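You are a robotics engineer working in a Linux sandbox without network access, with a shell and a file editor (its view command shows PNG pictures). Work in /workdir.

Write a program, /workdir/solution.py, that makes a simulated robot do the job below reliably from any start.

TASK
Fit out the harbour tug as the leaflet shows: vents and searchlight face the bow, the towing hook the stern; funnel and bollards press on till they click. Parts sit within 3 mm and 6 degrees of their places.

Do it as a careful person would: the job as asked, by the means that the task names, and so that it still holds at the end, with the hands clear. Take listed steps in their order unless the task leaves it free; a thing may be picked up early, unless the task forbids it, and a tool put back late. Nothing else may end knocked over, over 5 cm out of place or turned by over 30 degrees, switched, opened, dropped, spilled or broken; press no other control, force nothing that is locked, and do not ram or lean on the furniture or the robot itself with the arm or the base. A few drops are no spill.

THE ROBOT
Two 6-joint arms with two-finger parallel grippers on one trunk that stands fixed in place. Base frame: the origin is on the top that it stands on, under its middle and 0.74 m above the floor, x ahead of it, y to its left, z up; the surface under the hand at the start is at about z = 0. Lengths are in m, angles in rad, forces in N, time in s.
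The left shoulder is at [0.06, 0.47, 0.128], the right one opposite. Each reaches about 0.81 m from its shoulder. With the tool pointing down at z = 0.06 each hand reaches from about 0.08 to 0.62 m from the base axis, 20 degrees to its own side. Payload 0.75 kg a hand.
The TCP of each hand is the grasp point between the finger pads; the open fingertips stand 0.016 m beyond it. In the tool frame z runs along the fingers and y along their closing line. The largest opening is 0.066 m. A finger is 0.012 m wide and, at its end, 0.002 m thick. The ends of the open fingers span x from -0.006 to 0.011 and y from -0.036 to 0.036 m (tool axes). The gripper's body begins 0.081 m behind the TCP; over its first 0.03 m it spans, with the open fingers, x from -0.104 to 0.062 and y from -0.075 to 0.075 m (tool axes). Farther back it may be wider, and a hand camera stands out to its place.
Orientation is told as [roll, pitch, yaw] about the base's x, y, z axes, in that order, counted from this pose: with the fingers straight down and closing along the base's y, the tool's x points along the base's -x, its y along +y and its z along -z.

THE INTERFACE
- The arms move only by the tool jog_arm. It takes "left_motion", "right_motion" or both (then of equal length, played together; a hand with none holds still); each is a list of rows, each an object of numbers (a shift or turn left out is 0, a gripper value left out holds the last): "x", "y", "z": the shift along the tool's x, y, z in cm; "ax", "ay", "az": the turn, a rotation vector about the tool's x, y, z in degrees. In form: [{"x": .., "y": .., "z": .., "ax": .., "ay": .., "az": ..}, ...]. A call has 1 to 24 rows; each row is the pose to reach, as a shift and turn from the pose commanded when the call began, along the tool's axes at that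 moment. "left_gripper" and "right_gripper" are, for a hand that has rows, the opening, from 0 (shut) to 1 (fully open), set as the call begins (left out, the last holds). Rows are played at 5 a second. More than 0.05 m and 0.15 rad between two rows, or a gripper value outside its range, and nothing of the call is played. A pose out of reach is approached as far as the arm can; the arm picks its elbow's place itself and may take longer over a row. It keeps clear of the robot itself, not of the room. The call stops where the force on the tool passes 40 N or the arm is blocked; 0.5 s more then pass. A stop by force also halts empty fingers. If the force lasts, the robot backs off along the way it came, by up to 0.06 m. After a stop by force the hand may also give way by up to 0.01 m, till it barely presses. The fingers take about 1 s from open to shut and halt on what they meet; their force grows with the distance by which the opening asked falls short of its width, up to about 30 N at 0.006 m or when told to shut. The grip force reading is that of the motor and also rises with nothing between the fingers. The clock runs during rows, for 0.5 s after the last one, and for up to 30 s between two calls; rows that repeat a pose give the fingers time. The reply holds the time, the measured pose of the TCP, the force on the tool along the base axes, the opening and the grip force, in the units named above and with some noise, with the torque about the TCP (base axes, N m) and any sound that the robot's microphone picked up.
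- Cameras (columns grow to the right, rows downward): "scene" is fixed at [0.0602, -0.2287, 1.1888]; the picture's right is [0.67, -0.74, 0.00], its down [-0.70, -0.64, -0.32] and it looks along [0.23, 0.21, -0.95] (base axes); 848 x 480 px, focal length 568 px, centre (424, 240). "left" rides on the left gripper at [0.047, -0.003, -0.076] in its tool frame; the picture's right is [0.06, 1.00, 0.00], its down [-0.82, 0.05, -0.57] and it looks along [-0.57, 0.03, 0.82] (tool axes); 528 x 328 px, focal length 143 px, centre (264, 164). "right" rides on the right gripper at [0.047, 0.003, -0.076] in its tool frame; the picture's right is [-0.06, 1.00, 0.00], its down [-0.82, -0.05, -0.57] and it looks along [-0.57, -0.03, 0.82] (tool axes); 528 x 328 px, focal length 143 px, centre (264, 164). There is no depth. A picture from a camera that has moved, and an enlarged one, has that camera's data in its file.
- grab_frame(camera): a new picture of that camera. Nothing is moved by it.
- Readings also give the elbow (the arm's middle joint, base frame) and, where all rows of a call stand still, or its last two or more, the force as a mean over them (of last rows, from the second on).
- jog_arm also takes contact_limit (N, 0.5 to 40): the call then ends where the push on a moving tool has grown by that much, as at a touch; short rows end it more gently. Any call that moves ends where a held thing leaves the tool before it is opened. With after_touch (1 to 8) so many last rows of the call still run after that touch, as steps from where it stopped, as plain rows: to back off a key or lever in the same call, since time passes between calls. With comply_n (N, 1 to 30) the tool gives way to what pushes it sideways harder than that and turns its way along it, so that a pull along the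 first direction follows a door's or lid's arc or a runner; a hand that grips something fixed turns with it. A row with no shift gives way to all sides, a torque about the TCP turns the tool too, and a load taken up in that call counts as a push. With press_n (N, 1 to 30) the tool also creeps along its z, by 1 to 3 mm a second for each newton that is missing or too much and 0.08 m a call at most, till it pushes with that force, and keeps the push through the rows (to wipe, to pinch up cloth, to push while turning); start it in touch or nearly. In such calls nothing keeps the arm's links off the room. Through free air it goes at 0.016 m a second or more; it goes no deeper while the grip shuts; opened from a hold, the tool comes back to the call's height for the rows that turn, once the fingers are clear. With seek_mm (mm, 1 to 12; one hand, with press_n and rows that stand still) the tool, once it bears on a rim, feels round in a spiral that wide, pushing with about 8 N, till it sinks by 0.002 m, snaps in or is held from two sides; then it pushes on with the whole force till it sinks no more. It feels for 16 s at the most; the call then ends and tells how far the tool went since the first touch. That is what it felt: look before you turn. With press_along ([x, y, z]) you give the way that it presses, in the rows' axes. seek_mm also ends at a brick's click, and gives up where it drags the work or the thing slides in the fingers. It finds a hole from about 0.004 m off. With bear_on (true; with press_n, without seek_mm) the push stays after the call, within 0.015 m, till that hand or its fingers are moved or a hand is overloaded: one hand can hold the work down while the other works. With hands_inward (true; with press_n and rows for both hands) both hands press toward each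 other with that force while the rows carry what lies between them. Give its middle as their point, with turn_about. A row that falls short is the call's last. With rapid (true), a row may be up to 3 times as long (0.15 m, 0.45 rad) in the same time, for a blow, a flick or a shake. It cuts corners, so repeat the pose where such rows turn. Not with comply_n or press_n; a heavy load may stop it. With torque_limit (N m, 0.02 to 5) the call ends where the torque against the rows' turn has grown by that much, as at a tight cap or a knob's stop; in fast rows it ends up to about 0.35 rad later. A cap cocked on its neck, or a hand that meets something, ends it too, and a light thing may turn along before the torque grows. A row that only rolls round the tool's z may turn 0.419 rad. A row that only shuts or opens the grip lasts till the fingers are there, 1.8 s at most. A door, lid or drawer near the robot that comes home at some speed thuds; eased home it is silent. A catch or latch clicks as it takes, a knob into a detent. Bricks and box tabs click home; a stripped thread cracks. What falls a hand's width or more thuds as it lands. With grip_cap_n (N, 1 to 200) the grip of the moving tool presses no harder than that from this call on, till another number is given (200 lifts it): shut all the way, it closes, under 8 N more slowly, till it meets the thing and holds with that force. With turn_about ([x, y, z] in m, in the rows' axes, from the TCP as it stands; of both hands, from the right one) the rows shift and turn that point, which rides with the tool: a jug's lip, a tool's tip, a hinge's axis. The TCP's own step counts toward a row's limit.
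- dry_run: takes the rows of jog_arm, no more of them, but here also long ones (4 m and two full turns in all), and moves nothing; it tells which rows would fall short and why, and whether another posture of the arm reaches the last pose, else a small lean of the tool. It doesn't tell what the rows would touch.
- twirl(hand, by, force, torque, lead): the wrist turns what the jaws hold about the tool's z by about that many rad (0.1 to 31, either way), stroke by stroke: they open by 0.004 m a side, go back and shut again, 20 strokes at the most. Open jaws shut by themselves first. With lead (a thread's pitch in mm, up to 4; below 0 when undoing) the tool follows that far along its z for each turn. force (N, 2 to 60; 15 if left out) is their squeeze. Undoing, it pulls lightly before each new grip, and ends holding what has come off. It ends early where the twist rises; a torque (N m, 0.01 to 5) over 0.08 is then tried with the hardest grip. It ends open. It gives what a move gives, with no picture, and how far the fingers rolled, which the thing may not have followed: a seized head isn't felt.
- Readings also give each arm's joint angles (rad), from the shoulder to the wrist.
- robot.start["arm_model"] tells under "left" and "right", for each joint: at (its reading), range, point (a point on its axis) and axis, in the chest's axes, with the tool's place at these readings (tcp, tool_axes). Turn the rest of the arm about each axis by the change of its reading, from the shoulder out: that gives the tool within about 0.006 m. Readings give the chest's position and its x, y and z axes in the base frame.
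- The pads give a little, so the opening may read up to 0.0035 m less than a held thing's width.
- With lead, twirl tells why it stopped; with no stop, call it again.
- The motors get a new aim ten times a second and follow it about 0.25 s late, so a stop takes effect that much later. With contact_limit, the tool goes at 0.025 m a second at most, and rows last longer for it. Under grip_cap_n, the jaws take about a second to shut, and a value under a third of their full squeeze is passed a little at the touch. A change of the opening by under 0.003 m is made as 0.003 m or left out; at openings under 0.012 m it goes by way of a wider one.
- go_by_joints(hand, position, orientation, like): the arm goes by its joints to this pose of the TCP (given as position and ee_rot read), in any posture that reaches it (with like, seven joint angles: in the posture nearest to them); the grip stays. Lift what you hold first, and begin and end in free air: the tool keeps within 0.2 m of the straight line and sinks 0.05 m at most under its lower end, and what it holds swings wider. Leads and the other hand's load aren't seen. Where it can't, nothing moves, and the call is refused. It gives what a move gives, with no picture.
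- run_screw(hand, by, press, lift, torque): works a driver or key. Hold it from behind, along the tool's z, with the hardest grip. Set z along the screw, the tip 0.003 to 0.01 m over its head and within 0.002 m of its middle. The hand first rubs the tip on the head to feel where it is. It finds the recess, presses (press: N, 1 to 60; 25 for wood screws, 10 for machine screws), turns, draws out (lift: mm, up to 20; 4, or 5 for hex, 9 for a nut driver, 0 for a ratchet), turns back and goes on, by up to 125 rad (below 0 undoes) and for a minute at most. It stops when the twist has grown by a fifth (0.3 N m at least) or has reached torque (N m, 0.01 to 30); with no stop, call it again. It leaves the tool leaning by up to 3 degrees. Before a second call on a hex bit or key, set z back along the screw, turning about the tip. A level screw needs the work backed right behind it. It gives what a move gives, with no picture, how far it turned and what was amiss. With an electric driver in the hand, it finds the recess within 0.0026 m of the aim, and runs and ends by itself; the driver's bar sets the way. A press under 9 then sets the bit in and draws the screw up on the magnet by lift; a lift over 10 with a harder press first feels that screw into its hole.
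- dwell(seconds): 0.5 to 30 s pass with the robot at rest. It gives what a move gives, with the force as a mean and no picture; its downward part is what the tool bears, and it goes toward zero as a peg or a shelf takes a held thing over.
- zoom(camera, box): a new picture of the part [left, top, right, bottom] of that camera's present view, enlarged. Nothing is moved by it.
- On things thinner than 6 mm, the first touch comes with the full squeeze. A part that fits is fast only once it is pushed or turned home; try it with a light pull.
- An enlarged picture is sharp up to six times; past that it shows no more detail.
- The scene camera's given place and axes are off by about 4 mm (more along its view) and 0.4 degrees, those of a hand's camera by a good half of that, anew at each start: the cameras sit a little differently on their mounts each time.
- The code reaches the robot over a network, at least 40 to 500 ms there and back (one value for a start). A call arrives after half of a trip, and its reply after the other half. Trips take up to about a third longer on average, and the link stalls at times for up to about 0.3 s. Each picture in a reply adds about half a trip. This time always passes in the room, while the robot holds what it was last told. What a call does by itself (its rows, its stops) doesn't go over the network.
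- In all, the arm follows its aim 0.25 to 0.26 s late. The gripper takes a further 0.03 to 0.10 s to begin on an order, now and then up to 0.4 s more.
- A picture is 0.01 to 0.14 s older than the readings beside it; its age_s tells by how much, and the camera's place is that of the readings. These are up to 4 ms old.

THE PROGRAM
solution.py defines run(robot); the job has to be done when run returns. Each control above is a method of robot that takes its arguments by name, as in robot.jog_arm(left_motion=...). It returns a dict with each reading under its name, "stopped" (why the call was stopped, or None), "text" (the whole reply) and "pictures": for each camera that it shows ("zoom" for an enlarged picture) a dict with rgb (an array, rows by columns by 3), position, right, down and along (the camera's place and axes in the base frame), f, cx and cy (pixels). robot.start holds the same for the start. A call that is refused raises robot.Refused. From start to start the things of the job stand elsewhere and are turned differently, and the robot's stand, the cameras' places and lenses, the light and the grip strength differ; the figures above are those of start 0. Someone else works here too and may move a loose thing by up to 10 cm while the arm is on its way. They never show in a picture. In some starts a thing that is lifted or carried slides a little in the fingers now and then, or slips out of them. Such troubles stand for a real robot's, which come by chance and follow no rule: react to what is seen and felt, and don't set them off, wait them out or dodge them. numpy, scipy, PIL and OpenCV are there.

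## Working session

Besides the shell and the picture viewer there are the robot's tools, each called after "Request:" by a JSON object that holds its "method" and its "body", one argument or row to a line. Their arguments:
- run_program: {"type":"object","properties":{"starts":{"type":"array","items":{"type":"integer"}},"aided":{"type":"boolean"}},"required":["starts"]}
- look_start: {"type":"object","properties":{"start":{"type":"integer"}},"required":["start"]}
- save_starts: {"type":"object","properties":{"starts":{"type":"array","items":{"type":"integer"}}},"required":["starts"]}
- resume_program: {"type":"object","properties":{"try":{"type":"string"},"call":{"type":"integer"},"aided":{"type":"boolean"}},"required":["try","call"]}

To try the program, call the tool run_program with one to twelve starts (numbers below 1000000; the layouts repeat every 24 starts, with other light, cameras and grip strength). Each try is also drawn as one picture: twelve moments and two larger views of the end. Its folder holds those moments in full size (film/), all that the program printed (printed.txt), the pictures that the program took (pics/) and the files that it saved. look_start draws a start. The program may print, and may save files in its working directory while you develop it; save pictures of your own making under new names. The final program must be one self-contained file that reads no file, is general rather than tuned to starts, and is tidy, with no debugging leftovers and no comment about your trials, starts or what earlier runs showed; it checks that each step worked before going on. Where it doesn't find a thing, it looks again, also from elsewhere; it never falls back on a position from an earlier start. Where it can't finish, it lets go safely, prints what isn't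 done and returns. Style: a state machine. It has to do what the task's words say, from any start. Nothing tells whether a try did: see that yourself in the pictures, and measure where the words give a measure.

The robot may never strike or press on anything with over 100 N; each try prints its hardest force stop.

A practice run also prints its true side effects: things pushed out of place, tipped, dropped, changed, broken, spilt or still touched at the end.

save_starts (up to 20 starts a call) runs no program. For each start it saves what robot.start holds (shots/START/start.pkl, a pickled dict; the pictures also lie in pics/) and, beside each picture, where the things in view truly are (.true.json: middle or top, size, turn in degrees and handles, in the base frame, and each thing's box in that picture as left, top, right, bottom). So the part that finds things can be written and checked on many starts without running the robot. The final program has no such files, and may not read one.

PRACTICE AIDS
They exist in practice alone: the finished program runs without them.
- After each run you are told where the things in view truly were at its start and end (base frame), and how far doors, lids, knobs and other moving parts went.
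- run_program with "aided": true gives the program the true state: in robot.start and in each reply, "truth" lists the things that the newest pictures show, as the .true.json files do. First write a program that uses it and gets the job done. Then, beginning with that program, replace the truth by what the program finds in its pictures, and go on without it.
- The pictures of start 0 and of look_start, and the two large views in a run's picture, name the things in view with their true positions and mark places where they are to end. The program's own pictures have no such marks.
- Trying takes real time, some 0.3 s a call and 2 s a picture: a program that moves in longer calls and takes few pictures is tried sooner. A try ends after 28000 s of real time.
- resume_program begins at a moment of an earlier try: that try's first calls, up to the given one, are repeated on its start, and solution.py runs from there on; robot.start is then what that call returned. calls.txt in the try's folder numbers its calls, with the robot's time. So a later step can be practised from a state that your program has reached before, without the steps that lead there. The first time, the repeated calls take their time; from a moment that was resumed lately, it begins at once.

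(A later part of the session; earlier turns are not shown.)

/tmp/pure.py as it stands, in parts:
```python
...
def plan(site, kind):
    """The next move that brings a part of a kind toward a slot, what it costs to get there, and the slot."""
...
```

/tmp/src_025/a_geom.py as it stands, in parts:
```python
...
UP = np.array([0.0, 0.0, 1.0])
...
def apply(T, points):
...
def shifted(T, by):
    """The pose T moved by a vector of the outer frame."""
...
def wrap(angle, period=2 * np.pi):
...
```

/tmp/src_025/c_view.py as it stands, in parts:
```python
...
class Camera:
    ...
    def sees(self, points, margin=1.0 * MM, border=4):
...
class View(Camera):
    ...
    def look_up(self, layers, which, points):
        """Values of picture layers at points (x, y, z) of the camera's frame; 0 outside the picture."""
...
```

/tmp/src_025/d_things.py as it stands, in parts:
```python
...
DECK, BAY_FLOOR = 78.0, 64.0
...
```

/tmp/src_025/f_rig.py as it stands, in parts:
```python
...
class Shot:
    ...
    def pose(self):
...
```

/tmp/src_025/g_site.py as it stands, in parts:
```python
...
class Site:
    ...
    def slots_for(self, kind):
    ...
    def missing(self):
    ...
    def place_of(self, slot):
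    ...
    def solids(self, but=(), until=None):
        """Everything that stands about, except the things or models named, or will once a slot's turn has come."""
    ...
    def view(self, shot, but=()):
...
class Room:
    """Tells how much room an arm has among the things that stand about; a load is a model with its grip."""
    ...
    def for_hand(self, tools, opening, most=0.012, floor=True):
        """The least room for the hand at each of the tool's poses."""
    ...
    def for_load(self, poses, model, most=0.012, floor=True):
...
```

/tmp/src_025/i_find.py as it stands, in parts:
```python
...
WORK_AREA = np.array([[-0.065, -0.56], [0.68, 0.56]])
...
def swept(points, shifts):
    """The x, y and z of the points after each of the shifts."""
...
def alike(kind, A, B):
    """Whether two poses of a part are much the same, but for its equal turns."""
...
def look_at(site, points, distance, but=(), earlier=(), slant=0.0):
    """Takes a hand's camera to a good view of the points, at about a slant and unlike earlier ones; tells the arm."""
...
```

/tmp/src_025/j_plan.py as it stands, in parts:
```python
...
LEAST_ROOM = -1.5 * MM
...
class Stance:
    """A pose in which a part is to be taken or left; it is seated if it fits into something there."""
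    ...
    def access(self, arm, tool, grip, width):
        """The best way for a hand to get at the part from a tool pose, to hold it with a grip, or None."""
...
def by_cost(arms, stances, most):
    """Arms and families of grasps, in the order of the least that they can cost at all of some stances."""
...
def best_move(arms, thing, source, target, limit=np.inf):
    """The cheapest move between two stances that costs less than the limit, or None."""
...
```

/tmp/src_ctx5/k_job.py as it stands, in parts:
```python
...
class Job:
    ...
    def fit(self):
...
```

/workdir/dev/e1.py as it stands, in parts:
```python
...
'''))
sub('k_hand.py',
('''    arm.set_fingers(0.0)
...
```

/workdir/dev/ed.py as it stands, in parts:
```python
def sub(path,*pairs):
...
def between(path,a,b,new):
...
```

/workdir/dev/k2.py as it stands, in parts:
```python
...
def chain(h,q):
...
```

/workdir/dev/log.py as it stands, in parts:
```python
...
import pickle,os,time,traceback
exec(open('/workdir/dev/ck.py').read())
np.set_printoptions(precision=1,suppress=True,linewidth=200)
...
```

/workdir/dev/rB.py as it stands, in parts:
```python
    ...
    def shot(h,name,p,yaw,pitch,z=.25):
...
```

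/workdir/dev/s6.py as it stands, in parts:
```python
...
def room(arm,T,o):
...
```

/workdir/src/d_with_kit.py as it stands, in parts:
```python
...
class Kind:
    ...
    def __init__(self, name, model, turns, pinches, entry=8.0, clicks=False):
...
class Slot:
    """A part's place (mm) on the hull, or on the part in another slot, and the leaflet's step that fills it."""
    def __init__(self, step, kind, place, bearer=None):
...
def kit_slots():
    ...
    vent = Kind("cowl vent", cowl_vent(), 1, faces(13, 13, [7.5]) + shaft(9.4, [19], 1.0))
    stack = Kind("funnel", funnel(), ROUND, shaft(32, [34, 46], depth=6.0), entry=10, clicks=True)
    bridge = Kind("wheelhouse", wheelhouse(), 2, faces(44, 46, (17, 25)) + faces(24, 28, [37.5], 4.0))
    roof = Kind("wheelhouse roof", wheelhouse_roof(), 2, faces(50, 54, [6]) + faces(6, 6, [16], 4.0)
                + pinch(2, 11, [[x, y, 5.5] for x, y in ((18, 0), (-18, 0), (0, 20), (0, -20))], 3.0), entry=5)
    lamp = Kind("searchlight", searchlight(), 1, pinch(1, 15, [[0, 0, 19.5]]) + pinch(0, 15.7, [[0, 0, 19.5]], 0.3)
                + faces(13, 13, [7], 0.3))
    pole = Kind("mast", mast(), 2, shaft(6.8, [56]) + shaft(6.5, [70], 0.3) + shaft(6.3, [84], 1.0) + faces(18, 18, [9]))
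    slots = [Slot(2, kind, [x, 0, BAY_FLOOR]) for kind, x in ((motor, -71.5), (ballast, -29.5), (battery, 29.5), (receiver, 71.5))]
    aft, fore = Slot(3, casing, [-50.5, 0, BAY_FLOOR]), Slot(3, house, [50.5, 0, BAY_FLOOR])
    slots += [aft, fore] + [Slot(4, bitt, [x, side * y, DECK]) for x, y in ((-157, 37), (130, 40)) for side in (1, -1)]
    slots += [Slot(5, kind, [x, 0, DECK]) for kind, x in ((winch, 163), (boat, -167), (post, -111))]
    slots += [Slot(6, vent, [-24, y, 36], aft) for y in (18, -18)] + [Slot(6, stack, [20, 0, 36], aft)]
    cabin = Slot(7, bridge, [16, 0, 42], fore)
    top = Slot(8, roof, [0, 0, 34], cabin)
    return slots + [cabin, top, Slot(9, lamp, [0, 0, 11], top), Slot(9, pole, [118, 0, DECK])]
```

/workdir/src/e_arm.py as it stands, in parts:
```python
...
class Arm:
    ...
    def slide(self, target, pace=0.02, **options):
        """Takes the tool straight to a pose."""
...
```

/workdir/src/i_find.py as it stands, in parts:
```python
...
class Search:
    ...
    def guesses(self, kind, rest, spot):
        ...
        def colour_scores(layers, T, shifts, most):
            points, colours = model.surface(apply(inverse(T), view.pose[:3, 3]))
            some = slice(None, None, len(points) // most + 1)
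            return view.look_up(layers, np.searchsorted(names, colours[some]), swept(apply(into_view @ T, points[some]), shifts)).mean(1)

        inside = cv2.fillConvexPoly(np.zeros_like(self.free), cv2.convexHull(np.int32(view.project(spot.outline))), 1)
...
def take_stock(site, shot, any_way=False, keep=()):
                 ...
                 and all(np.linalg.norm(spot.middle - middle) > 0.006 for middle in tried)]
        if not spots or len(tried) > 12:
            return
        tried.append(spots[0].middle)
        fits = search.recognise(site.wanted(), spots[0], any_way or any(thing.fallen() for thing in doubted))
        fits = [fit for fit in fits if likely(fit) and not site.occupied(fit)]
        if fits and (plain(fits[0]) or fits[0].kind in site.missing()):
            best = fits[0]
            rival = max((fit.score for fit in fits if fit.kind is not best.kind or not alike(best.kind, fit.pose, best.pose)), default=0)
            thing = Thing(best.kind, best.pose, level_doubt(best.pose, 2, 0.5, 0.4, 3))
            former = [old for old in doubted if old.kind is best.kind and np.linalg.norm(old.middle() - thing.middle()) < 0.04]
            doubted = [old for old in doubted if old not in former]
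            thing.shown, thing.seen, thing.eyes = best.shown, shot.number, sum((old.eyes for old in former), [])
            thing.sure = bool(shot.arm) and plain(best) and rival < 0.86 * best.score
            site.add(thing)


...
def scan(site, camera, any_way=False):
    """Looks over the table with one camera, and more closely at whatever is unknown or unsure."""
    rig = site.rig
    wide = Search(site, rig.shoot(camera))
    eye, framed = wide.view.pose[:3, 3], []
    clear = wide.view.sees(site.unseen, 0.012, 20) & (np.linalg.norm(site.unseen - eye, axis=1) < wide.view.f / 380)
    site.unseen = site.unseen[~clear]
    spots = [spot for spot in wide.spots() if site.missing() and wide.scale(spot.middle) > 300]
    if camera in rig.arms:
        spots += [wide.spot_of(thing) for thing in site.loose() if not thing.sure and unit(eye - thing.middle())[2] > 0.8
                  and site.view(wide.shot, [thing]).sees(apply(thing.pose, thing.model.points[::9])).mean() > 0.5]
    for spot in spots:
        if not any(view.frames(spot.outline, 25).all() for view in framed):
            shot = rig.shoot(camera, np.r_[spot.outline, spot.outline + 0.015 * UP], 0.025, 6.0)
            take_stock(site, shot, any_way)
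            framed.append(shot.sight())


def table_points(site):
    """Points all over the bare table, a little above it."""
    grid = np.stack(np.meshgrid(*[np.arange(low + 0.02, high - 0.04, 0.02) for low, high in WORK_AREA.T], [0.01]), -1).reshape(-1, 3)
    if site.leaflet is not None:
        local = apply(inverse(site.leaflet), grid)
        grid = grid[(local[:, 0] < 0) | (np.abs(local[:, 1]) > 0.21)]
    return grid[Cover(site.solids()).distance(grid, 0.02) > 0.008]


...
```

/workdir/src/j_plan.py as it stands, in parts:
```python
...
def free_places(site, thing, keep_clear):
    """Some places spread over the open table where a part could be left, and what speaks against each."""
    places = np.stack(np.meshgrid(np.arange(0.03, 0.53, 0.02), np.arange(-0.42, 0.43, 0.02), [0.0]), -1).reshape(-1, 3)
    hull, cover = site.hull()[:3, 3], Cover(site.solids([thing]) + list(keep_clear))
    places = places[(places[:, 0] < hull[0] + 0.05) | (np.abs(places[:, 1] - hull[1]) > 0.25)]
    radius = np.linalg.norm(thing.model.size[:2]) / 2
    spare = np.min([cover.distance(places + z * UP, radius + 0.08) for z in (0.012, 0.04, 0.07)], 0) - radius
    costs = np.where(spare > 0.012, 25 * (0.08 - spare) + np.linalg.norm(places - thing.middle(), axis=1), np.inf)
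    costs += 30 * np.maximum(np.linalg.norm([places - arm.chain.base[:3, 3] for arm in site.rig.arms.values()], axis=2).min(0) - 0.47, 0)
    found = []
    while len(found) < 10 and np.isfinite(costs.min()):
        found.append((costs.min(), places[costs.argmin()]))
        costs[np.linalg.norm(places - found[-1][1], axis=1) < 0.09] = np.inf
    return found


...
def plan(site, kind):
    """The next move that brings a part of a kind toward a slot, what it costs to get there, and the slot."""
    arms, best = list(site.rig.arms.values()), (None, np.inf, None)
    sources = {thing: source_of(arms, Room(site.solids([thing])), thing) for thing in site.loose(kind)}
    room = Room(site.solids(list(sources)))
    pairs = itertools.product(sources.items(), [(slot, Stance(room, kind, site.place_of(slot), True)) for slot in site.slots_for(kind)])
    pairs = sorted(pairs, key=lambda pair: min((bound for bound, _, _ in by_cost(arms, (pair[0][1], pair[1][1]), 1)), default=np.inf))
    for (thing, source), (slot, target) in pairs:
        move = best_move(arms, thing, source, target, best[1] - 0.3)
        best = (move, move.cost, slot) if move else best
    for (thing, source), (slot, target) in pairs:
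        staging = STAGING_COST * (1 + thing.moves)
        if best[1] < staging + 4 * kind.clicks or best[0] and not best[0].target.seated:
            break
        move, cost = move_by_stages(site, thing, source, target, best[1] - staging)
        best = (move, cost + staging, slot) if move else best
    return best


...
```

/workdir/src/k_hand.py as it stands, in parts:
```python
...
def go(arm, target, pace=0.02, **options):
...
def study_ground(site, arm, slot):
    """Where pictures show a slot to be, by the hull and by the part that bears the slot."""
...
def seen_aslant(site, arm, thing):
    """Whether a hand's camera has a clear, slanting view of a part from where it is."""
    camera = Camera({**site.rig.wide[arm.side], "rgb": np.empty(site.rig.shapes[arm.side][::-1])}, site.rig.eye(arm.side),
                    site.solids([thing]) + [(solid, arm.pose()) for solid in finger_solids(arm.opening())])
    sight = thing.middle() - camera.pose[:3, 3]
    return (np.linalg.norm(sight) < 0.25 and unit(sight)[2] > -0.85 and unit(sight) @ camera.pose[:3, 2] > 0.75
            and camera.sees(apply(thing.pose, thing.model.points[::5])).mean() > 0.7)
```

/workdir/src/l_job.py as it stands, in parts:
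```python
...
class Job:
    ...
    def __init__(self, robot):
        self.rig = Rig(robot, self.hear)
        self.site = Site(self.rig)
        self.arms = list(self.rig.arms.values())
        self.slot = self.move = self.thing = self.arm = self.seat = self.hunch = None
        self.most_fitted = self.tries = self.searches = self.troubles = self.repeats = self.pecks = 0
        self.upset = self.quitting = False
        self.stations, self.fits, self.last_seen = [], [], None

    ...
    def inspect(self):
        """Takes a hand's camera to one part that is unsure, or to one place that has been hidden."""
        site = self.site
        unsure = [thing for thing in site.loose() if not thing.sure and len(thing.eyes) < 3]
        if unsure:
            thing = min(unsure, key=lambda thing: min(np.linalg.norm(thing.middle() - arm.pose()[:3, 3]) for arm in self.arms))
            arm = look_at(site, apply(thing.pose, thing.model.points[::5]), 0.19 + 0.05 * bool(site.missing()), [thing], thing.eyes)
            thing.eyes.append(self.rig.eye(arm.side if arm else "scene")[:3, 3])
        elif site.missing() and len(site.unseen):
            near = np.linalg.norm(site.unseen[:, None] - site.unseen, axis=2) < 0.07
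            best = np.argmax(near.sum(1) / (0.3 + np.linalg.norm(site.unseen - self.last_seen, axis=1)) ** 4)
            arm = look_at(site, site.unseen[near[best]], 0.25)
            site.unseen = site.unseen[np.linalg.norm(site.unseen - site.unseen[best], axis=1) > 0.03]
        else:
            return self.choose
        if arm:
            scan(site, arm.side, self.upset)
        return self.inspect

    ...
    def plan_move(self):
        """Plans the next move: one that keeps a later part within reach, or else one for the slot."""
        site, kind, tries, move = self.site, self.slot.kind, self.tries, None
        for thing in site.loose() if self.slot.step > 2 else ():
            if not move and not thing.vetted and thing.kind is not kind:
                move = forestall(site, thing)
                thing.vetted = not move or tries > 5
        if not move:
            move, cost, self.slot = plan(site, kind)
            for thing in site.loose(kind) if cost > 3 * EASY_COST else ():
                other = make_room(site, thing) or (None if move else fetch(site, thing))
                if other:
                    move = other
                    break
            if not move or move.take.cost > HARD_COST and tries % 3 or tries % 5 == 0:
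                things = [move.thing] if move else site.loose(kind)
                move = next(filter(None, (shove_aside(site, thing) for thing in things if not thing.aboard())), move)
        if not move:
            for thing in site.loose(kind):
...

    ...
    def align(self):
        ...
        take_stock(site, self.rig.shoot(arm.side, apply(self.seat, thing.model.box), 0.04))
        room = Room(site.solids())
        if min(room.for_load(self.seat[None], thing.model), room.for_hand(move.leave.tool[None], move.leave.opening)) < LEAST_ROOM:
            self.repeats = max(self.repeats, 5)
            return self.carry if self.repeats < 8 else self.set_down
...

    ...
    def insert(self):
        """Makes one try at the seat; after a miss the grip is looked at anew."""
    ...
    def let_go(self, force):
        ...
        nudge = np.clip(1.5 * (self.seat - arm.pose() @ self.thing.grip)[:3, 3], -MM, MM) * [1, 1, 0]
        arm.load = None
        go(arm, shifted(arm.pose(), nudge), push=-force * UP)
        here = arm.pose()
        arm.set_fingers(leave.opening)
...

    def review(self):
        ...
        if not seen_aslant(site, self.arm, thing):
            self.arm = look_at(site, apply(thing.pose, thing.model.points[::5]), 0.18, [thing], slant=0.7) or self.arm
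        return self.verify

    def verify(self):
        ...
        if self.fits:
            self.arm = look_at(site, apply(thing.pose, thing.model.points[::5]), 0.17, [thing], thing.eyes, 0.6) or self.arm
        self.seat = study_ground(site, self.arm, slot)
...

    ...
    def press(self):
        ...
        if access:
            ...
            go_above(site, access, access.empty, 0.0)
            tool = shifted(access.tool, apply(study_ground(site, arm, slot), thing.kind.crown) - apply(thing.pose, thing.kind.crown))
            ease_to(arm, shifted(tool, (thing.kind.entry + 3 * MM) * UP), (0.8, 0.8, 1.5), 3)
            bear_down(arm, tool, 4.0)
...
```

```bash
cd /workdir; grep -n "\.seen\b\|\.number\|\.shots\|\.info\b\|\.share\b\|def wrap\|wrap(" src/*.py; awk 'length>130 {print FILENAME": "FNR": "length}' src/*.py; cat src/g_site.py
```

```text
src/a_geom.py:112:def wrap(angle, period=2 * np.pi):
src/c_view.py:129:        self.local, self.index, self.share = local, index, share
src/c_view.py:142:        self.pose, self.cov, self.support, self.count, self.info = pose, cov, support, count, info
src/f_rig.py:44:        self.number = rig.shots = rig.shots + 1
src/f_rig.py:88:        self.robot, self.listener, self.reading, self.shots = robot, listener, dict(robot.start), 0
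src/g_site.py:53:        self.sure, self.shown, self.seen, self.eyes = False, 1.0, None, []
src/i_find.py:239:                    thing.pose, thing.seen = fit.pose, shot.number
src/i_find.py:260:            thing.shown, thing.seen, thing.eyes = best.shown, shot.number, sum((old.eyes for old in former), [])
src/i_find.py:275:            thing.sure, thing.seen = True, shot.number
src/d_with_kit.py: 125: 131
src/i_find.py: 140: 137
src/i_find.py: 256: 137
src/i_find.py: 314: 133
src/j_plan.py: 232: 137
src/j_plan.py: 290: 136
src/j_plan.py: 291: 134
src/l_job.py: 76: 132
src/l_job.py: 231: 131
src/l_job.py: 335: 133

# ---------------------------------------------------------------- what stands where


def hand_points():
    """Points on the hand with shut fingers, the room that each needs, and the finger (+1, -1) that it rides on."""
    sets = [(np.r_[solid.skin(15 * MM)[0], solid.corners], 6 * MM, 0) for solid in HAND_BODY]
    for k, solid in enumerate(finger_solids(0.0)):
        pitch, room = ((3.2, 0.0), (6.0, 1.0), (11.0, 3.0))[k % 3]
        rim = np.linspace(solid.rings[0], np.roll(solid.rings[0], 1, 0), 4).reshape(-1, 3)
        sets.append((np.r_[solid.skin(pitch * MM)[0], rim], room * MM, 1 if k < 3 else -1))
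    return [np.concatenate(column) for column in zip(*[
        (points, np.full(len(points), room), np.full(len(points), side)) for points, room, side in sets])]


HAND_POINTS, HAND_ROOM, HAND_SIDES = hand_points()
HAND_CORNERS = np.concatenate([solid.corners for solid in HAND_BODY[:3]])
HAND_MARKS = np.unique(cKDTree(HAND_POINTS).query(
    [share * corner + (1 - share) * other for solid in HAND_BODY[:3] + finger_solids(0.0)
     for corner, other in zip(*solid.rings) for share in (0, 0.5, 1)])[1])


def hand_at(opening):
    return HAND_POINTS + np.outer(HAND_SIDES, [0, opening / 2, 0])


def arm_solids(arm, q, opening):
    places, axes, tool = arm.chain.links(q)
    placed = [(solid, tool) for solid in HAND_BODY + finger_solids(opening)]
    for start, end in (places[1:3], places[2:4]):
        along = unit(end - start)
        placed.append((LINK, frame(start, np.c_[np.cross(axes[1], along), axes[1], along])))
    return placed


def off_the_feet(points):
    """How far points are from the zones round the arms' feet into which the robot doesn't take its hands."""
    radial = np.hypot(points[:, 0] - 0.06, np.abs(points[:, 1]) - 0.47) - 0.105
    return np.hypot(np.maximum(radial, 0), np.maximum(points[:, 2] - 0.075, 0)) - 0.014


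def carried(poses, points):
    """Points of a moving frame at each of its poses, in one list."""
    return (points @ np.swapaxes(poses[:, :3, :3], 1, 2) + poses[:, None, :3, 3]).reshape(-1, 3)


class Thing:
    """A part of the kit; its pose is in the base frame, and cov is the doubt about it in its own."""

    def __init__(self, kind, pose, cov):
        self.kind, self.model, self.pose, self.cov = kind, kind.model, pose, cov
        self.slot, self.holder, self.grip = None, None, None
        self.sure, self.shown, self.seen, self.eyes = False, 1.0, None, []
        self.moves, self.vetted = 0, False

    def fallen(self):
        return abs(self.pose[2, 2] - self.kind.usual[0][2, 2]) > 0.2

    def aboard(self):
        return self.middle()[2] > self.model.size.max() / 2 + 0.02

    def middle(self):
        return apply(self.pose, self.model.centre)

    def corners(self):
        return apply(self.pose, self.model.box)


class Site:
    """All that is known to stand on the table."""

    def __init__(self, rig):
        self.rig, self.things, self.greys = rig, [], {}
        self.hull_start = self.leaflet = None
        self.standing, self.slots, self.unseen = standing_things(), kit_slots(), np.zeros((0, 3))

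    def loose(self, kind=None):
        return [thing for thing in self.things if not thing.slot and not thing.holder and kind in (None, thing.kind)]

    def slots_for(self, kind):
        return [slot for slot in self.slots if slot.kind is kind and not slot.thing]

    def wanted(self):
        """The kinds of part that are still to be fitted."""
        return list(dict.fromkeys(slot.kind for slot in self.slots if not slot.thing))

    def missing(self):
        return [kind for kind in self.wanted() if len(self.loose(kind)) < len(self.slots_for(kind))]

    def occupied(self, fit, but=()):
        """Whether a fitted part would stand inside something known."""
        model = fit.kind.model
        return (Cover(self.solids(but)).distance(apply(fit.pose, model.points - 2 * MM * model.normals), MM) < -MM).mean() > 0.2

    def add(self, thing):
        """Lists a part, in place of one that was only glimpsed if that makes too many."""
        glimpsed = [old for old in self.loose(thing.kind) if old.shown < 0.6]
        if glimpsed and thing.kind not in self.missing():
            self.things.remove(min(glimpsed, key=lambda old: old.shown))
        self.things.append(thing)

    def place_of(self, slot):
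        bearer = slot.bearer
        ground = self.hull() if not bearer else bearer.thing.pose if bearer.thing else self.place_of(bearer)
        return ground @ slot.place

    def fit_into(self, slot, thing):
        thing.slot, slot.thing, thing.holder, thing.eyes = slot, thing, None, []
        thing.pose, thing.cov = self.place_of(slot), level_doubt(self.place_of(slot), 0.45, 0.3, 0.3, 0.6)

    def hull(self):
        return self.hull_start @ from_twist(self.rig.errors.of("hull"))

    def solids(self, but=(), until=None):
        """Everything that stands about, except the things or models named, or will once a slot's turn has come."""
        placed = list(self.standing)
        for slot in self.slots[:self.slots.index(until) if until else 0]:
            if not slot.thing:
                placed += slot.kind.model.placed(self.place_of(slot))
        if self.hull_start is not None and HULL not in but:
            placed += HULL.placed(self.hull())
        if self.leaflet is not None and LEAFLET not in but:
            placed += LEAFLET.placed(self.leaflet)
        for thing in self.things:
            if thing not in but and not thing.holder:
                placed += thing.model.placed(thing.pose)
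        return placed

    def blockers(self, shot, but=()):
        """What may block the sight in a picture, except the things or models named."""
        blockers = self.solids(but)
        for arm, posture in shot.postures.items():
            blockers += arm_solids(arm, *posture)
        if shot.arm:
            tool, load = shot.tool(), shot.arm.load
            blockers += [(solid, tool) for solid in finger_solids(shot.opening)]
            if load and load not in but:
                blockers += load.model.placed(tool @ load.grip)
        return blockers

    def view(self, shot, but=()):
        return shot.view.put(shot.pose(), self.blockers(shot, but))

    def find_hull(self, shot):
        """Looks for the planked deck all over the table."""
        view = self.view(shot, [HULL])
        x, y = np.meshgrid(np.arange(0, 0.7, 0.004), np.arange(-0.5, 0.5, 0.004), indexing="ij")
        at = view.project(np.stack([x, y, np.full_like(x, DECK * MM)], -1)).astype(np.float32)
        plan = cv2.remap(view.image, at, None, cv2.INTER_LINEAR) + 1
        tint = np.log(plan / np.median(plan[plan.min(2) > 2], 0))
        warm = ((tint[..., 0] - tint[..., 2] > 0.35) & (tint[..., 0] > 0)).astype(np.uint8)
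        _, labels, stats, _ = cv2.connectedComponentsWithStats(cv2.morphologyEx(warm, cv2.MORPH_OPEN, np.ones((3, 3))))
        fits = []
        for label in np.argsort(-stats[1:, cv2.CC_STAT_AREA])[:3] + 1:
            patch = np.c_[x[labels == label], y[labels == label]]
            keel = np.linalg.eigh(np.cov(patch.T))[1][:, 1]
            fits += [locate(HULL, view, frame([*patch.mean(0), 0], rot_z(heading(way))),
                            spread([15, 15, 1], [0.1, 0.1, 4]), 3) for way in (keel, -keel)]
        best = max(fits, key=lambda fit: fit.support, default=None)
        if best and best.support > 0.55:
            self.hull_start = frame([*best.pose[:2, 3], 0], rot_z(heading(best.pose[:3, 0])))
            self.learn_from_hull(shot)
        return self.hull_start is not None

    def find_leaflet(self, shot):
        view = self.view(shot, [LEAFLET])
        fits = []
        for x in np.arange(0.45, 0.7, 0.06):
            for y in np.arange(-0.3, 0.31, 0.1):
                for yaw in (-0.2, 0.0, 0.2):
                    T = frame([x, y, 0], rot_z(yaw))
                    fits += guesses(LEAFLET, view, T, spread([15, 24, 0.1], [0.01, 0.01, 2.6]), 1500, 1)[0]
        fits = [locate(LEAFLET, view, T, spread([10, 10, 3], [0.3, 0.5, 1.5]), 3, 1500)
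                for _, T in sorted(fits, key=lambda found: -found[0])[:8]]
        best = max(fits, key=lambda fit: fit.support * min(fit.count, 150) ** 0.5, default=None)
        if best and best.support > 0.6:
            self.leaflet = frame([*best.pose[:2, 3], 0], rot_z(heading(best.pose[:3, 0])))

    def fitted(self):
        return [slot for slot in self.slots if slot.thing]

    def learn_from_hull(self, shot):
        """Corrects the estimate of the robot's errors by where a picture shows the hull, and gives that pose."""
        errors, T = self.rig.errors, self.hull()
        reach = shot.reach(T)
        reach[:, Errors.BLOCKS["hull"]] = np.eye(6)
        doubt = reach @ errors.cov @ reach.T + shot.wobble(T)
        fit = locate(HULL, self.view(shot, [HULL]), T, doubt)
        if fit.support > 0.55 and fit.count > 60:
            shown = inverse(shot.pose()) @ fit.pose
            errors.learn(reach, doubt, to_twist(inverse(T) @ fit.pose), fit.cov)
            for thing in self.things:
                if thing.slot:
                    thing.pose = self.hull() @ inverse(T) @ thing.pose
            return shot.pose() @ shown
        return None

    def learn_from_fingers(self, shot):
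        """Corrects the estimate of a camera's mount by where its picture shows the fingers."""
        errors, T = self.rig.errors, shot.tool()
        reach = np.zeros((6, len(errors.values)))
        reach[:, Errors.BLOCKS[shot.camera]][:, -6:] = -adjoint(shot.arm.lens())
        doubt = reach @ errors.cov @ reach.T + spread(0.3, 0.1)
        fit = locate(finger_model(shot.opening), shot.view.put(shot.pose()), T, doubt)
        if fit.support > 0.5:
            errors.learn(reach, doubt, to_twist(inverse(T) @ fit.pose), fit.cov)
        return fit


class Room:
    """Tells how much room an arm has among the things that stand about; a load is a model with its grip."""

    def __init__(self, solids):
        self.cover = Cover(solids)

    def for_points(self, points, most=0.02, floor=True):
        distance = self.cover.distance(points, most)
        return np.minimum(distance, points[:, 2] + 1.2 * MM) if floor else distance

    def for_hand(self, tools, opening, most=0.012, floor=True):
        """The least room for the hand at each of the tool's poses."""
        points, shape = carried(tools, hand_at(opening)), (len(tools), len(HAND_ROOM))
        room = self.for_points(points, most + HAND_ROOM.max(), floor).reshape(shape) - HAND_ROOM
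        return np.minimum(room, off_the_feet(points).reshape(shape)).min(1, initial=most)

    def roughly_for_hand(self, tools, openings):
        """The same from a few points on the hand only, with an opening for each pose."""
        points = carried(tools, HAND_POINTS[HAND_MARKS]).reshape(len(tools), len(HAND_MARKS), 3)
        points += np.outer(openings / 2, HAND_SIDES[HAND_MARKS])[..., None] * tools[:, None, :3, 1]
        points, shape = points.reshape(-1, 3), points.shape[:2]
        room = self.for_points(points, 0.012).reshape(shape) - HAND_ROOM[HAND_MARKS]
        return np.minimum(room, off_the_feet(points).reshape(shape)).min(1)

    def for_load(self, poses, model, most=0.012, floor=True):
        return self.for_points(carried(poses, model.points[::3]), most, floor).reshape(len(poses), -1).min(1)

    def for_links(self, arm, path, most=0.012):
        """The least room that the forearm and the upper arm have, and that they leave the hand, at each posture."""
        places, _, tools = arm.chain.links(path)
        upper, fore = np.linspace(places[:, 1], places[:, 2], 11), np.linspace(places[:, 2], places[:, 3], 11)
        points = np.r_[upper[6:], fore]
        room = self.for_points(points.reshape(-1, 3), most + 0.04).reshape(len(points), -1).min(0) - 0.04
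        hand = carried(tools, HAND_CORNERS).reshape(len(path), -1, 1, 3)
        for link, radius in ((upper, 0.045), (fore[:-1], 0.028)):
            room = np.minimum(room, np.linalg.norm(hand - link.swapaxes(0, 1)[:, None], axis=-1).min((1, 2)) - radius)
        return room

    def along(self, arm, path, opening, load=None, most=0.012):
        """The least room for the arm and its load at each posture."""
        tools = arm.chain.pose(path)
        room = np.minimum(self.for_hand(tools, opening, most), self.for_links(arm, path, most))
        return np.minimum(room, self.for_load(tools @ load[1], load[0], most)) if load else room


class Router:
    """Finds ways for an arm that keep the wanted room, or gain it on leaving the postures at their ends."""

    def __init__(self, room, arm, ends, opening, load, wanted):
        self.room, self.arm, self.ends, self.hand, self.wanted = room, arm, np.array(ends), (opening, load, wanted), wanted
        self.rooms, self.places = room.along(arm, self.ends, *self.hand), arm.chain.pose(self.ends)[:, :3, 3]

    def leg(self, a, b):
        """Joint angles along the direct way between two postures, or None if it isn't free."""
        path = np.linspace(a, b, int(np.abs(b - a) @ [25, 25, 18, 9, 9, 5]) + 2)
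        away = np.linalg.norm(self.arm.chain.pose(path)[:, None, :3, 3] - self.places, axis=2)
        needed = np.minimum((self.rooms + 10 * self.wanted * away).min(1), self.wanted) - 2 * MM
        return path if a is b or (self.room.along(self.arm, path, *self.hand) > needed).all() else None

    def ways_up(self, q, height):
        for drawn_in in (0.0, None, 0.7):
            path = self.leg(q, self.arm.chain.raised(q, height, drawn_in))
            if path is not None:
                yield path

    def route(self):
        """Joint angles of a way that arches over what lies between the two ends, or None."""
        start, end = self.ends
        if np.linalg.norm(self.places[0, :2] - self.places[1, :2]) < 0.08 and self.leg(start, end) is not None:
            return self.leg(start, end)[1:]
        for height in (0.13, 0.17, 0.21, 0.25, 0.3, 0.36):
            for up, down in itertools.product(self.ways_up(start, height), self.ways_up(end, height)):
                across = self.leg(up[-1], down[-1])
                if across is not None:
                    return np.r_[up[1:], across[1:], down[-2::-1]]
        return None
```

```bash
cd /workdir; sed -n 100,214p src/c_view.py; sed -n 100,114p src/a_geom.py; grep -n "\.info\|\.share\b\|\.number\|\.shots" dev/*.py | cut -c1-140 | head -20
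```

```text
    def look_up(self, layers, which, points):
        """Values of picture layers at points (x, y, z) of the camera's frame; 0 outside the picture."""
        x, y, z = points
        scale = np.float32(self.f) / np.maximum(z, 1e-3)
        column, row = ((flat * scale + np.float32(middle + 0.5)).astype(np.int32) for flat, middle in zip((x, y), self.centre))
        width, height = map(int, self.shape)
        inside = (column >= 0) & (column < width) & (row >= 0) & (row < height)
        return layers.take(np.int32(which) * (width * height) + row * width + column, mode="clip") * inside

    def edge_scores(self, trace, moves, blur):
        """The support for a trace after each of the moves, which are given in the camera's frame."""
        points = np.float32(np.c_[apply(trace.local, trace.points), np.ones(len(trace.at))].T)
        moved = np.float32(moves[:, :3].swapaxes(0, 1)) @ points
        return self.look_up(self.edge_field(blur), trace.directions(), moved) @ trace.shares() / 100

    def jacobian(self, trace):
        """How the edge points move along their normals with a twist of the thing."""
        P = apply(trace.local, trace.points)
        pull = np.c_[trace.normal, -(trace.normal * P[:, :2]).sum(1) / P[:, 2]] * (self.f / P[:, 2:])
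        pull = pull @ trace.local[:3, :3]
        return np.c_[pull, np.cross(trace.points, pull)]


class Trace:
    """Edge points of a model as one view shows them."""

    def __init__(self, points, at, normal, weight, tone, local, index, share):
        self.points, self.at, self.normal, self.weight, self.tone = points, at, normal, weight, tone
        self.local, self.index, self.share = local, index, share

    def shares(self):
        return np.float32(self.weight / self.weight.sum())

    def directions(self):
        return np.rint(np.arctan2(self.normal[:, 1], self.normal[:, 0]) / (np.pi / 8)).astype(int) % 8


class Fit:
    """A fitted pose with its covariance and the share of the outline that the picture bears out."""

    def __init__(self, pose, cov, support=0.0, count=0, info=None):
        self.pose, self.cov, self.support, self.count, self.info = pose, cov, support, count, info
        self.score = support


def camera_pose(picture):
    axes = np.array([picture["right"], picture["down"], picture["along"]]).T
    u, _, v = np.linalg.svd(axes)
    return frame(picture["position"], u @ v)


def refine(model, views, start, cov, reaches=(8, 4, 3), step=4.0, prior=None):
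    """Draws a model's edges onto those of the pictures; cov is the doubt about the prior pose."""
    T, prior = start, start if prior is None else prior
    stiffness = np.linalg.inv(cov)
    fit = Fit(T, cov)
    for reach in reaches:
        traces = [(view, view.outline(model, T, step)) for view in views]
        traces = [(view, trace) for view, trace in traces if len(trace.at) > 3]
        if not traces:
            return Fit(T, cov)
        found = [view.crossings(trace, max(reach, 3)) for view, trace in traces]
        offset, strength = (np.concatenate(part) for part in zip(*found))
        J = np.concatenate([view.jacobian(trace) for view, trace in traces])
        weight = np.concatenate([trace.weight for _, trace in traces])
        away, twist = to_twist(inverse(prior) @ T), np.zeros(6)
        for width in np.geomspace(reach / 2, max(reach / 5, 0.7), 6):
            likely = strength * np.exp(-0.5 * ((offset - (J @ twist)[:, None]) / width) ** 2)
            total = likely.sum(1)
            aim = (likely * offset).sum(1) / np.maximum(total, 1e-9)
            trust = weight * total / (total + 0.2) * min(1, step / 12) / width ** 2
            info = (J.T * trust) @ J
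            twist = np.linalg.solve(info + stiffness, (J.T * trust) @ aim - stiffness @ away)
        T = T @ from_twist(twist)
        near = (strength * np.exp(-0.5 * ((offset - (J @ twist)[:, None]) / 1.2) ** 2)).max(1)
        fit = Fit(T, np.linalg.inv(info + stiffness), weight @ near / weight.sum(), len(weight), info)
    return fit


def guesses(model, view, T, cov, budget=6000, keep=3):
    """The poses, within the doubt about T, at which the model's edges meet most of the picture's."""
    trace = view.outline(model, T, 4.0)
    if len(trace.at) > 160:
        trace = view.outline(model, T, len(trace.at) / 35)
    if len(trace.at) < 8:
        return [], 0.0
    root = np.linalg.cholesky(cov)
    pull = view.jacobian(trace) @ root
    power, ways = np.linalg.eigh(pull.T @ pull / len(pull))
    sways, ways = np.sqrt(np.maximum(power[:1:-1], 1e-9)), root @ ways[:, :1:-1]
    step = 2.0
    while np.prod(2 * (3 * sways // step) + 1) > 2 * budget:
        step *= 1.2
    grid = np.stack(np.meshgrid(*[np.arange(-(3 * s // step), 3 * s // step + 1) * step / s for s in sways]), -1)
    grid = grid.reshape(-1, len(sways))
    grid = grid[np.linalg.norm(grid, axis=1) < 3.3]
    twists = grid @ ways.T
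    moves = frames(twists[:, :3], Rotation.from_rotvec(twists[:, 3:]).as_matrix())
    scores = view.edge_scores(trace, trace.local @ moves @ inverse(trace.local), 2 * int(0.8 * step + 0.5) + 1)
    scores = scores - 0.006 * (grid ** 2).sum(1)
    found = []
    while len(found) < keep and scores.max() > (0.8 * found[0][0] if found else -1):
        k = scores.argmax()
        found.append((scores[k], T @ moves[k]))
        scores[np.linalg.norm((grid - grid[k]) * sways, axis=1) < 2.5 * step] = -2
    return [(score, pose) for score, pose in found], step


def locate(model, view, T, cov, step=4.0, budget=6000):
    """Fits a model near the pose T, searching as widely as the doubt about it asks."""
    found, coarse = guesses(model, view, T, cov, budget)
    reaches = [int(reach) for reach in np.geomspace(max(2.5 * coarse, 6), 3, 3 + (coarse > 3))]
    fits = [refine(model, [view], pose, cov, reaches, step, T) for _, pose in found]
    return max(fits, key=lambda fit: fit.support, default=Fit(T, cov))
    return np.block([[R, skew(T[:3, 3]) @ R], [np.zeros((3, 3)), R]])


def spread(shift, turn):
    """Covariance of a twist from its deviations in mm and degrees."""
    return np.diag(np.r_[np.ones(3) * shift * MM, np.ones(3) * turn * DEG] ** 2)


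def heading(v):
    return np.arctan2(v[1], v[0])


def wrap(angle, period=2 * np.pi):
    return (angle + period / 2) % period - period / 2

dev/bundle.py:24:                Js.append(v.jacobian(tr)); Ks.append(np.array([((v.pixels(apply(tr.local,mm.edge_points(eye,tr.index,tr.sha
dev/e1.py:21:        self.robot, self.reading, self.shots, self.clicks = robot, dict(robot.start), 0, 0
dev/e1.py:25:        self.robot, self.listener, self.reading, self.shots = robot, listener, dict(robot.start), 0
dev/log.py:18:    G['n']=n=s.n=s.number; site=G['site']; job=G['job']
dev/off.py:11:        s.d=d=load(f) if isinstance(f,str) else f; s.name=f; s.number=RIG.shots=RIG.shots+1; s.camera=d['cam']; s.view=View(d)
```

```bash
cd /workdir; grep -n "Trace(" -B22 src/c_view.py | sed -n 1,30p; grep -n "trace.index\|\.index\b\|edge_points" src/*.py; sed -n 10,14p dev/off.py
```

```text
30-        rays = self.rays(pixels)
31-        return self.pose[:3, 3] + rays * (z - self.pose[2, 3]) / np.minimum(rays[..., 2:], -1e-3)
32-
33-    def frames(self, points, border=4):
34-        """Which of the points lie within the picture."""
35-        local = apply(inverse(self.pose), points)
36-        at = self.pixels(local)
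37-        return (local[:, 2] > 0.02) & (at > border).all(1) & (at < self.shape - 1 - border).all(1)
38-
39-    def sees(self, points, margin=1.0 * MM, border=4):
40-        seen = self.frames(points, border)
41-        seen[seen] = ~self.blockers.hides(points[seen], self.pose[:3, 3], margin)
42-        return seen
43-
44-    def outline(self, model, T, step, blocked=True):
45-        """The model's edge points that this view shows, with their places and normals in the picture."""
46-        local = inverse(self.pose) @ T
47-        found = model.outline(inverse(local)[:3, 3], step / self.f)
48-        keep = self.sees(apply(T, found[0])) if blocked else slice(None)
49-        points, way, weight, index, share = (part[keep] for part in found)
50-        at = self.pixels(apply(local, points))
51-        along = unit(self.pixels(apply(local, points + 0.1 * MM * way)) - at)
52:        return Trace(points, at, along[:, ::-1] * [1, -1], weight, model.edges[index, 15:], local, index, share)
src/b_shape.py:169:    def edge_points(self, eye, index, share):
src/b_shape.py:183:        points, way = self.edge_points(eye, index, share)
src/c_view.py:129:        self.local, self.index, self.share = local, index, share
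src/g_site.py:117:        for slot in self.slots[:self.slots.index(until) if until else 0]:
    def __init__(s,f):
        s.d=d=load(f) if isinstance(f,str) else f; s.name=f; s.number=RIG.shots=RIG.shots+1; s.camera=d['cam']; s.view=View(d); s.arm=RIG.arms.get(s.camera); s.opening=d['opening']
        s.postures={RIG.arms[h]:p for h,p in d['arms']}
    def tool(s): return s.d['tool']
    def pose(s): return s.d['est']
```

```bash
cd /workdir; cat > /tmp/e2.py <<'EOF'
import sys; sys.path.insert(0,'/workdir/dev')
from ed import *
between('a_geom.py',"\n\ndef wrap(",None,"")
sub('c_view.py',
 ("points, way, weight, index, share = (part[keep] for part in found)","points, way, weight, index = (part[keep] for part in found)"),
 ("model.edges[index, 15:], local, index, share)","model.edges[index, 15:], local)"),
 ("""    def __init__(self, points, at, normal, weight, tone, local, index, share):
        self.points, self.at, self.normal, self.weight, self.tone = points, at, normal, weight, tone
        self.local, self.index, self.share = local, index, share
""","""    def __init__(self, points, at, normal, weight, tone, local):
        self.points, self.at, self.normal, self.weight, self.tone, self.local = points, at, normal, weight, tone, local
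"""),
 ("""count=0, info=None):
        self.pose, self.cov, self.support, self.count, self.info = pose, cov, support, count, info
""","""count=0):
        self.pose, self.cov, self.support, self.count = pose, cov, support, count
"""),
 ("len(weight), info)","len(weight))"))
sub('f_rig.py',("        self.number = rig.shots = rig.shots + 1\n",""),
 ("self.robot, self.listener, self.reading, self.shots = robot, listener, dict(robot.start), 0","self.robot, self.listener, self.reading = robot, listener, dict(robot.start)"))
sub('g_site.py',("self.sure, self.shown, self.seen, self.eyes = False, 1.0, None, []","self.sure, self.shown, self.eyes = False, 1.0, []"))
sub('i_find.py',("thing.pose, thing.seen = fit.pose, shot.number","thing.pose = fit.pose"),
 ("thing.shown, thing.seen, thing.eyes = best.shown, shot.number, sum(","thing.shown, thing.eyes = best.shown, sum("),
 ("thing.sure, thing.seen = True, shot.number","thing.sure = True"),
 ("""            return view.look_up(layers, np.searchsorted(names, colours[some]), swept(apply(into_view @ T, points[some]), shifts)).mean(1)
""","""            places = swept(apply(into_view @ T, points[some]), shifts)
            return view.look_up(layers, np.searchsorted(names, colours[some]), places).mean(1)
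"""),
 ("""            rival = max((fit.score for fit in fits if fit.kind is not best.kind or not alike(best.kind, fit.pose, best.pose)), default=0)
""","""            rivals = [fit.score for fit in fits if fit.kind is not best.kind or not alike(best.kind, fit.pose, best.pose)]
"""),("and rival < 0.86","and max(rivals, default=0) < 0.86"),
 ("""    grid = np.stack(np.meshgrid(*[np.arange(low + 0.02, high - 0.04, 0.02) for low, high in WORK_AREA.T], [0.01]), -1).reshape(-1, 3)
""","""    steps = [np.arange(low + 0.02, high - 0.04, 0.02) for low, high in WORK_AREA.T]
    grid = np.stack(np.meshgrid(*steps, [0.01]), -1).reshape(-1, 3)
"""))
sub('j_plan.py',
 ("""    costs += 30 * np.maximum(np.linalg.norm([places - arm.chain.base[:3, 3] for arm in site.rig.arms.values()], axis=2).min(0) - 0.47, 0)
""","""    reach = np.linalg.norm([places - arm.chain.base[:3, 3] for arm in site.rig.arms.values()], axis=2).min(0)
    costs += 30 * np.maximum(reach - 0.47, 0)
"""),
 ("""    pairs = itertools.product(sources.items(), [(slot, Stance(room, kind, site.place_of(slot), True)) for slot in site.slots_for(kind)])
    pairs = sorted(pairs, key=lambda pair: min((bound for bound, _, _ in by_cost(arms, (pair[0][1], pair[1][1]), 1)), default=np.inf))
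    for (thing, source), (slot, target) in pairs:
        move = best_move(arms, thing, source, target, best[1] - 0.3)
        best = (move, move.cost, slot) if move else best
    for (thing, source), (slot, target) in pairs:
""","""    targets = {slot: Stance(room, kind, site.place_of(slot), True) for slot in site.slots_for(kind)}
    pairs = [(thing, slot, (sources[thing], targets[slot])) for thing in sources for slot in targets]
    pairs.sort(key=lambda pair: min((bound for bound, _, _ in by_cost(arms, pair[2], 1)), default=np.inf))
    for thing, slot, (source, target) in pairs:
        move = best_move(arms, thing, source, target, best[1] - 0.3)
        best = (move, move.cost, slot) if move else best
    for thing, slot, (source, target) in pairs:
"""))
sub('l_job.py',
 ("""            arm = look_at(site, apply(thing.pose, thing.model.points[::5]), 0.19 + 0.05 * bool(site.missing()), [thing], thing.eyes)
""","""            arm = look_at(site, thing.skin(), 0.19 + 0.05 * bool(site.missing()), [thing], thing.eyes)
"""),
 ("apply(thing.pose, thing.model.points[::5]), 0.18","thing.skin(), 0.18"),
 ("apply(thing.pose, thing.model.points[::5]), 0.17","thing.skin(), 0.17"),
 ("""        room = Room(site.solids())
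        if min(room.for_load(self.seat[None], thing.model), room.for_hand(move.leave.tool[None], move.leave.opening)) < LEAST_ROOM:
""","""        room, leave = Room(site.solids()), move.leave
        if min(room.for_load(self.seat[None], thing.model), room.for_hand(leave.tool[None], leave.opening)) < LEAST_ROOM:
"""),
 ("""            tool = shifted(access.tool, apply(study_ground(site, arm, slot), thing.kind.crown) - apply(thing.pose, thing.kind.crown))
""","""            top = apply(study_ground(site, arm, slot), thing.kind.crown)
            tool = shifted(access.tool, top - apply(thing.pose, thing.kind.crown))
"""),
 ("        go(arm, shifted(arm.pose(), nudge), push=-force * UP)\n","        arm.slide(shifted(arm.pose(), nudge), push=-force * UP)\n"),
 ("        arm.load = None\n        arm.slide","        arm.load, self.misses = None, 0\n        arm.slide"),
 ("self.most_fitted = self.tries = self.searches","self.most_fitted = self.tries = self.misses = self.searches"),
 ("site, kind, tries, move = self.site, self.slot.kind, self.tries, None\n","site, kind, move = self.site, self.slot.kind, None\n        self.misses += 1\n"),
 ("not move or tries > 5","not move or self.tries > 5"),
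 ("HARD_COST and tries % 3 or tries % 5 == 0","HARD_COST and self.misses % 3 or self.misses % 4 == 0"))
sub('k_hand.py',("camera.sees(apply(thing.pose, thing.model.points[::5]))","camera.sees(thing.skin())"))
sub('i_find.py',("sees(apply(thing.pose, thing.model.points[::9]))","sees(thing.skin())"))
sub('g_site.py',("""        return apply(self.pose, self.model.box)
""","""        return apply(self.pose, self.model.box)

    def skin(self):
        return apply(self.pose, self.model.points[::5])
"""))
sub('d_with_kit.py',("""    slots = [Slot(2, kind, [x, 0, BAY_FLOOR]) for kind, x in ((motor, -71.5), (ballast, -29.5), (battery, 29.5), (receiver, 71.5))]
""","""    bays = ((motor, -71.5), (ballast, -29.5), (battery, 29.5), (receiver, 71.5))
    slots = [Slot(2, kind, [x, 0, BAY_FLOOR]) for kind, x in bays]
"""))
EOF
python3 /tmp/e2.py; sed -n 165,192p src/b_shape.py; sed -i "s/G\['n'\]=n=s.n=s.number;/G['n']=n=s.n=G.get('n',0)+1;/" dev/log.py; grep -n "shots\|'n'" dev/ck.py
```

```text
        at = np.arange(step / 2, total[-1], step)
        k = np.searchsorted(total, at)
        return shown[k], 1 - (total[k] - at) / length[shown[k]], weight[shown[k]]

    def edge_points(self, eye, index, share):
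        """Places and directions of edge samples, with the rounding as seen from the eye."""
        e = self.edges[index]
        way = unit(e[:, 3:6] - e[:, 0:3])
        points = e[:, 0:3] + share[:, None] * (e[:, 3:6] - e[:, 0:3])
        sight, out = eye - points, unit(e[:, 6:9] + e[:, 9:12])
        rim = ((sight * e[:, 6:9]).sum(1) > 0) != ((sight * e[:, 9:12]).sum(1) > 0)
        across = unit(np.cross(way, sight))
        across *= np.sign((across * out).sum(1, keepdims=True))
        return points + e[:, 12:13] * np.where(rim[:, None], across, out), way

    def outline(self, eye, step):
        """The visible edge points, their directions and weights, and which samples they are."""
        index, share, weight = self.edge_samples(eye, step)
        points, way = self.edge_points(eye, index, share)
        keep = ~self.cover.hides(points, eye, -0.25 * MM, self.owner[index])
        return points[keep], way[keep], weight[keep], index[keep], share[keep]

    def surface(self, eye):
        """The visible surface points that have a colour, and their colours."""
        keep = ((unit(eye - self.points) * self.normals).sum(1) > 0.3) & (self.colours != "")
        keep[keep] = ~self.cover.hides(self.points[keep], eye, 0.2 * MM, self.bearer[keep])
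        return self.points[keep], self.colours[keep]
```

```bash
cd /workdir; cat > /tmp/e3.py <<'EOF'
import sys; sys.path.insert(0,'/workdir/dev')
from ed import *
sub('b_shape.py',("index[keep], share[keep]","index[keep]"),("and which samples they are.","and the edges that they lie on."))
sub('l_job.py',("self.slot.kind, None\n        self.misses += 1\n","self.slot.kind, None\n"),
 ("            move, cost, self.slot = plan(site, kind)\n","            self.misses += 1\n            move, cost, self.slot = plan(site, kind)\n"))
EOF
python3 /tmp/e3.py; cat src/[a-y]_*.py > /tmp/pure.py; python3 dev/names.py /tmp/pure.py; awk 'length>130 {print FILENAME": "FNR": "length}' src/*.py; dev/mk.sh dev/log.py dev/rE.py; python3 -c "import solution"; ls dev/STOP 2>/dev/null
```

```text
attrs never read []
long lines []
```

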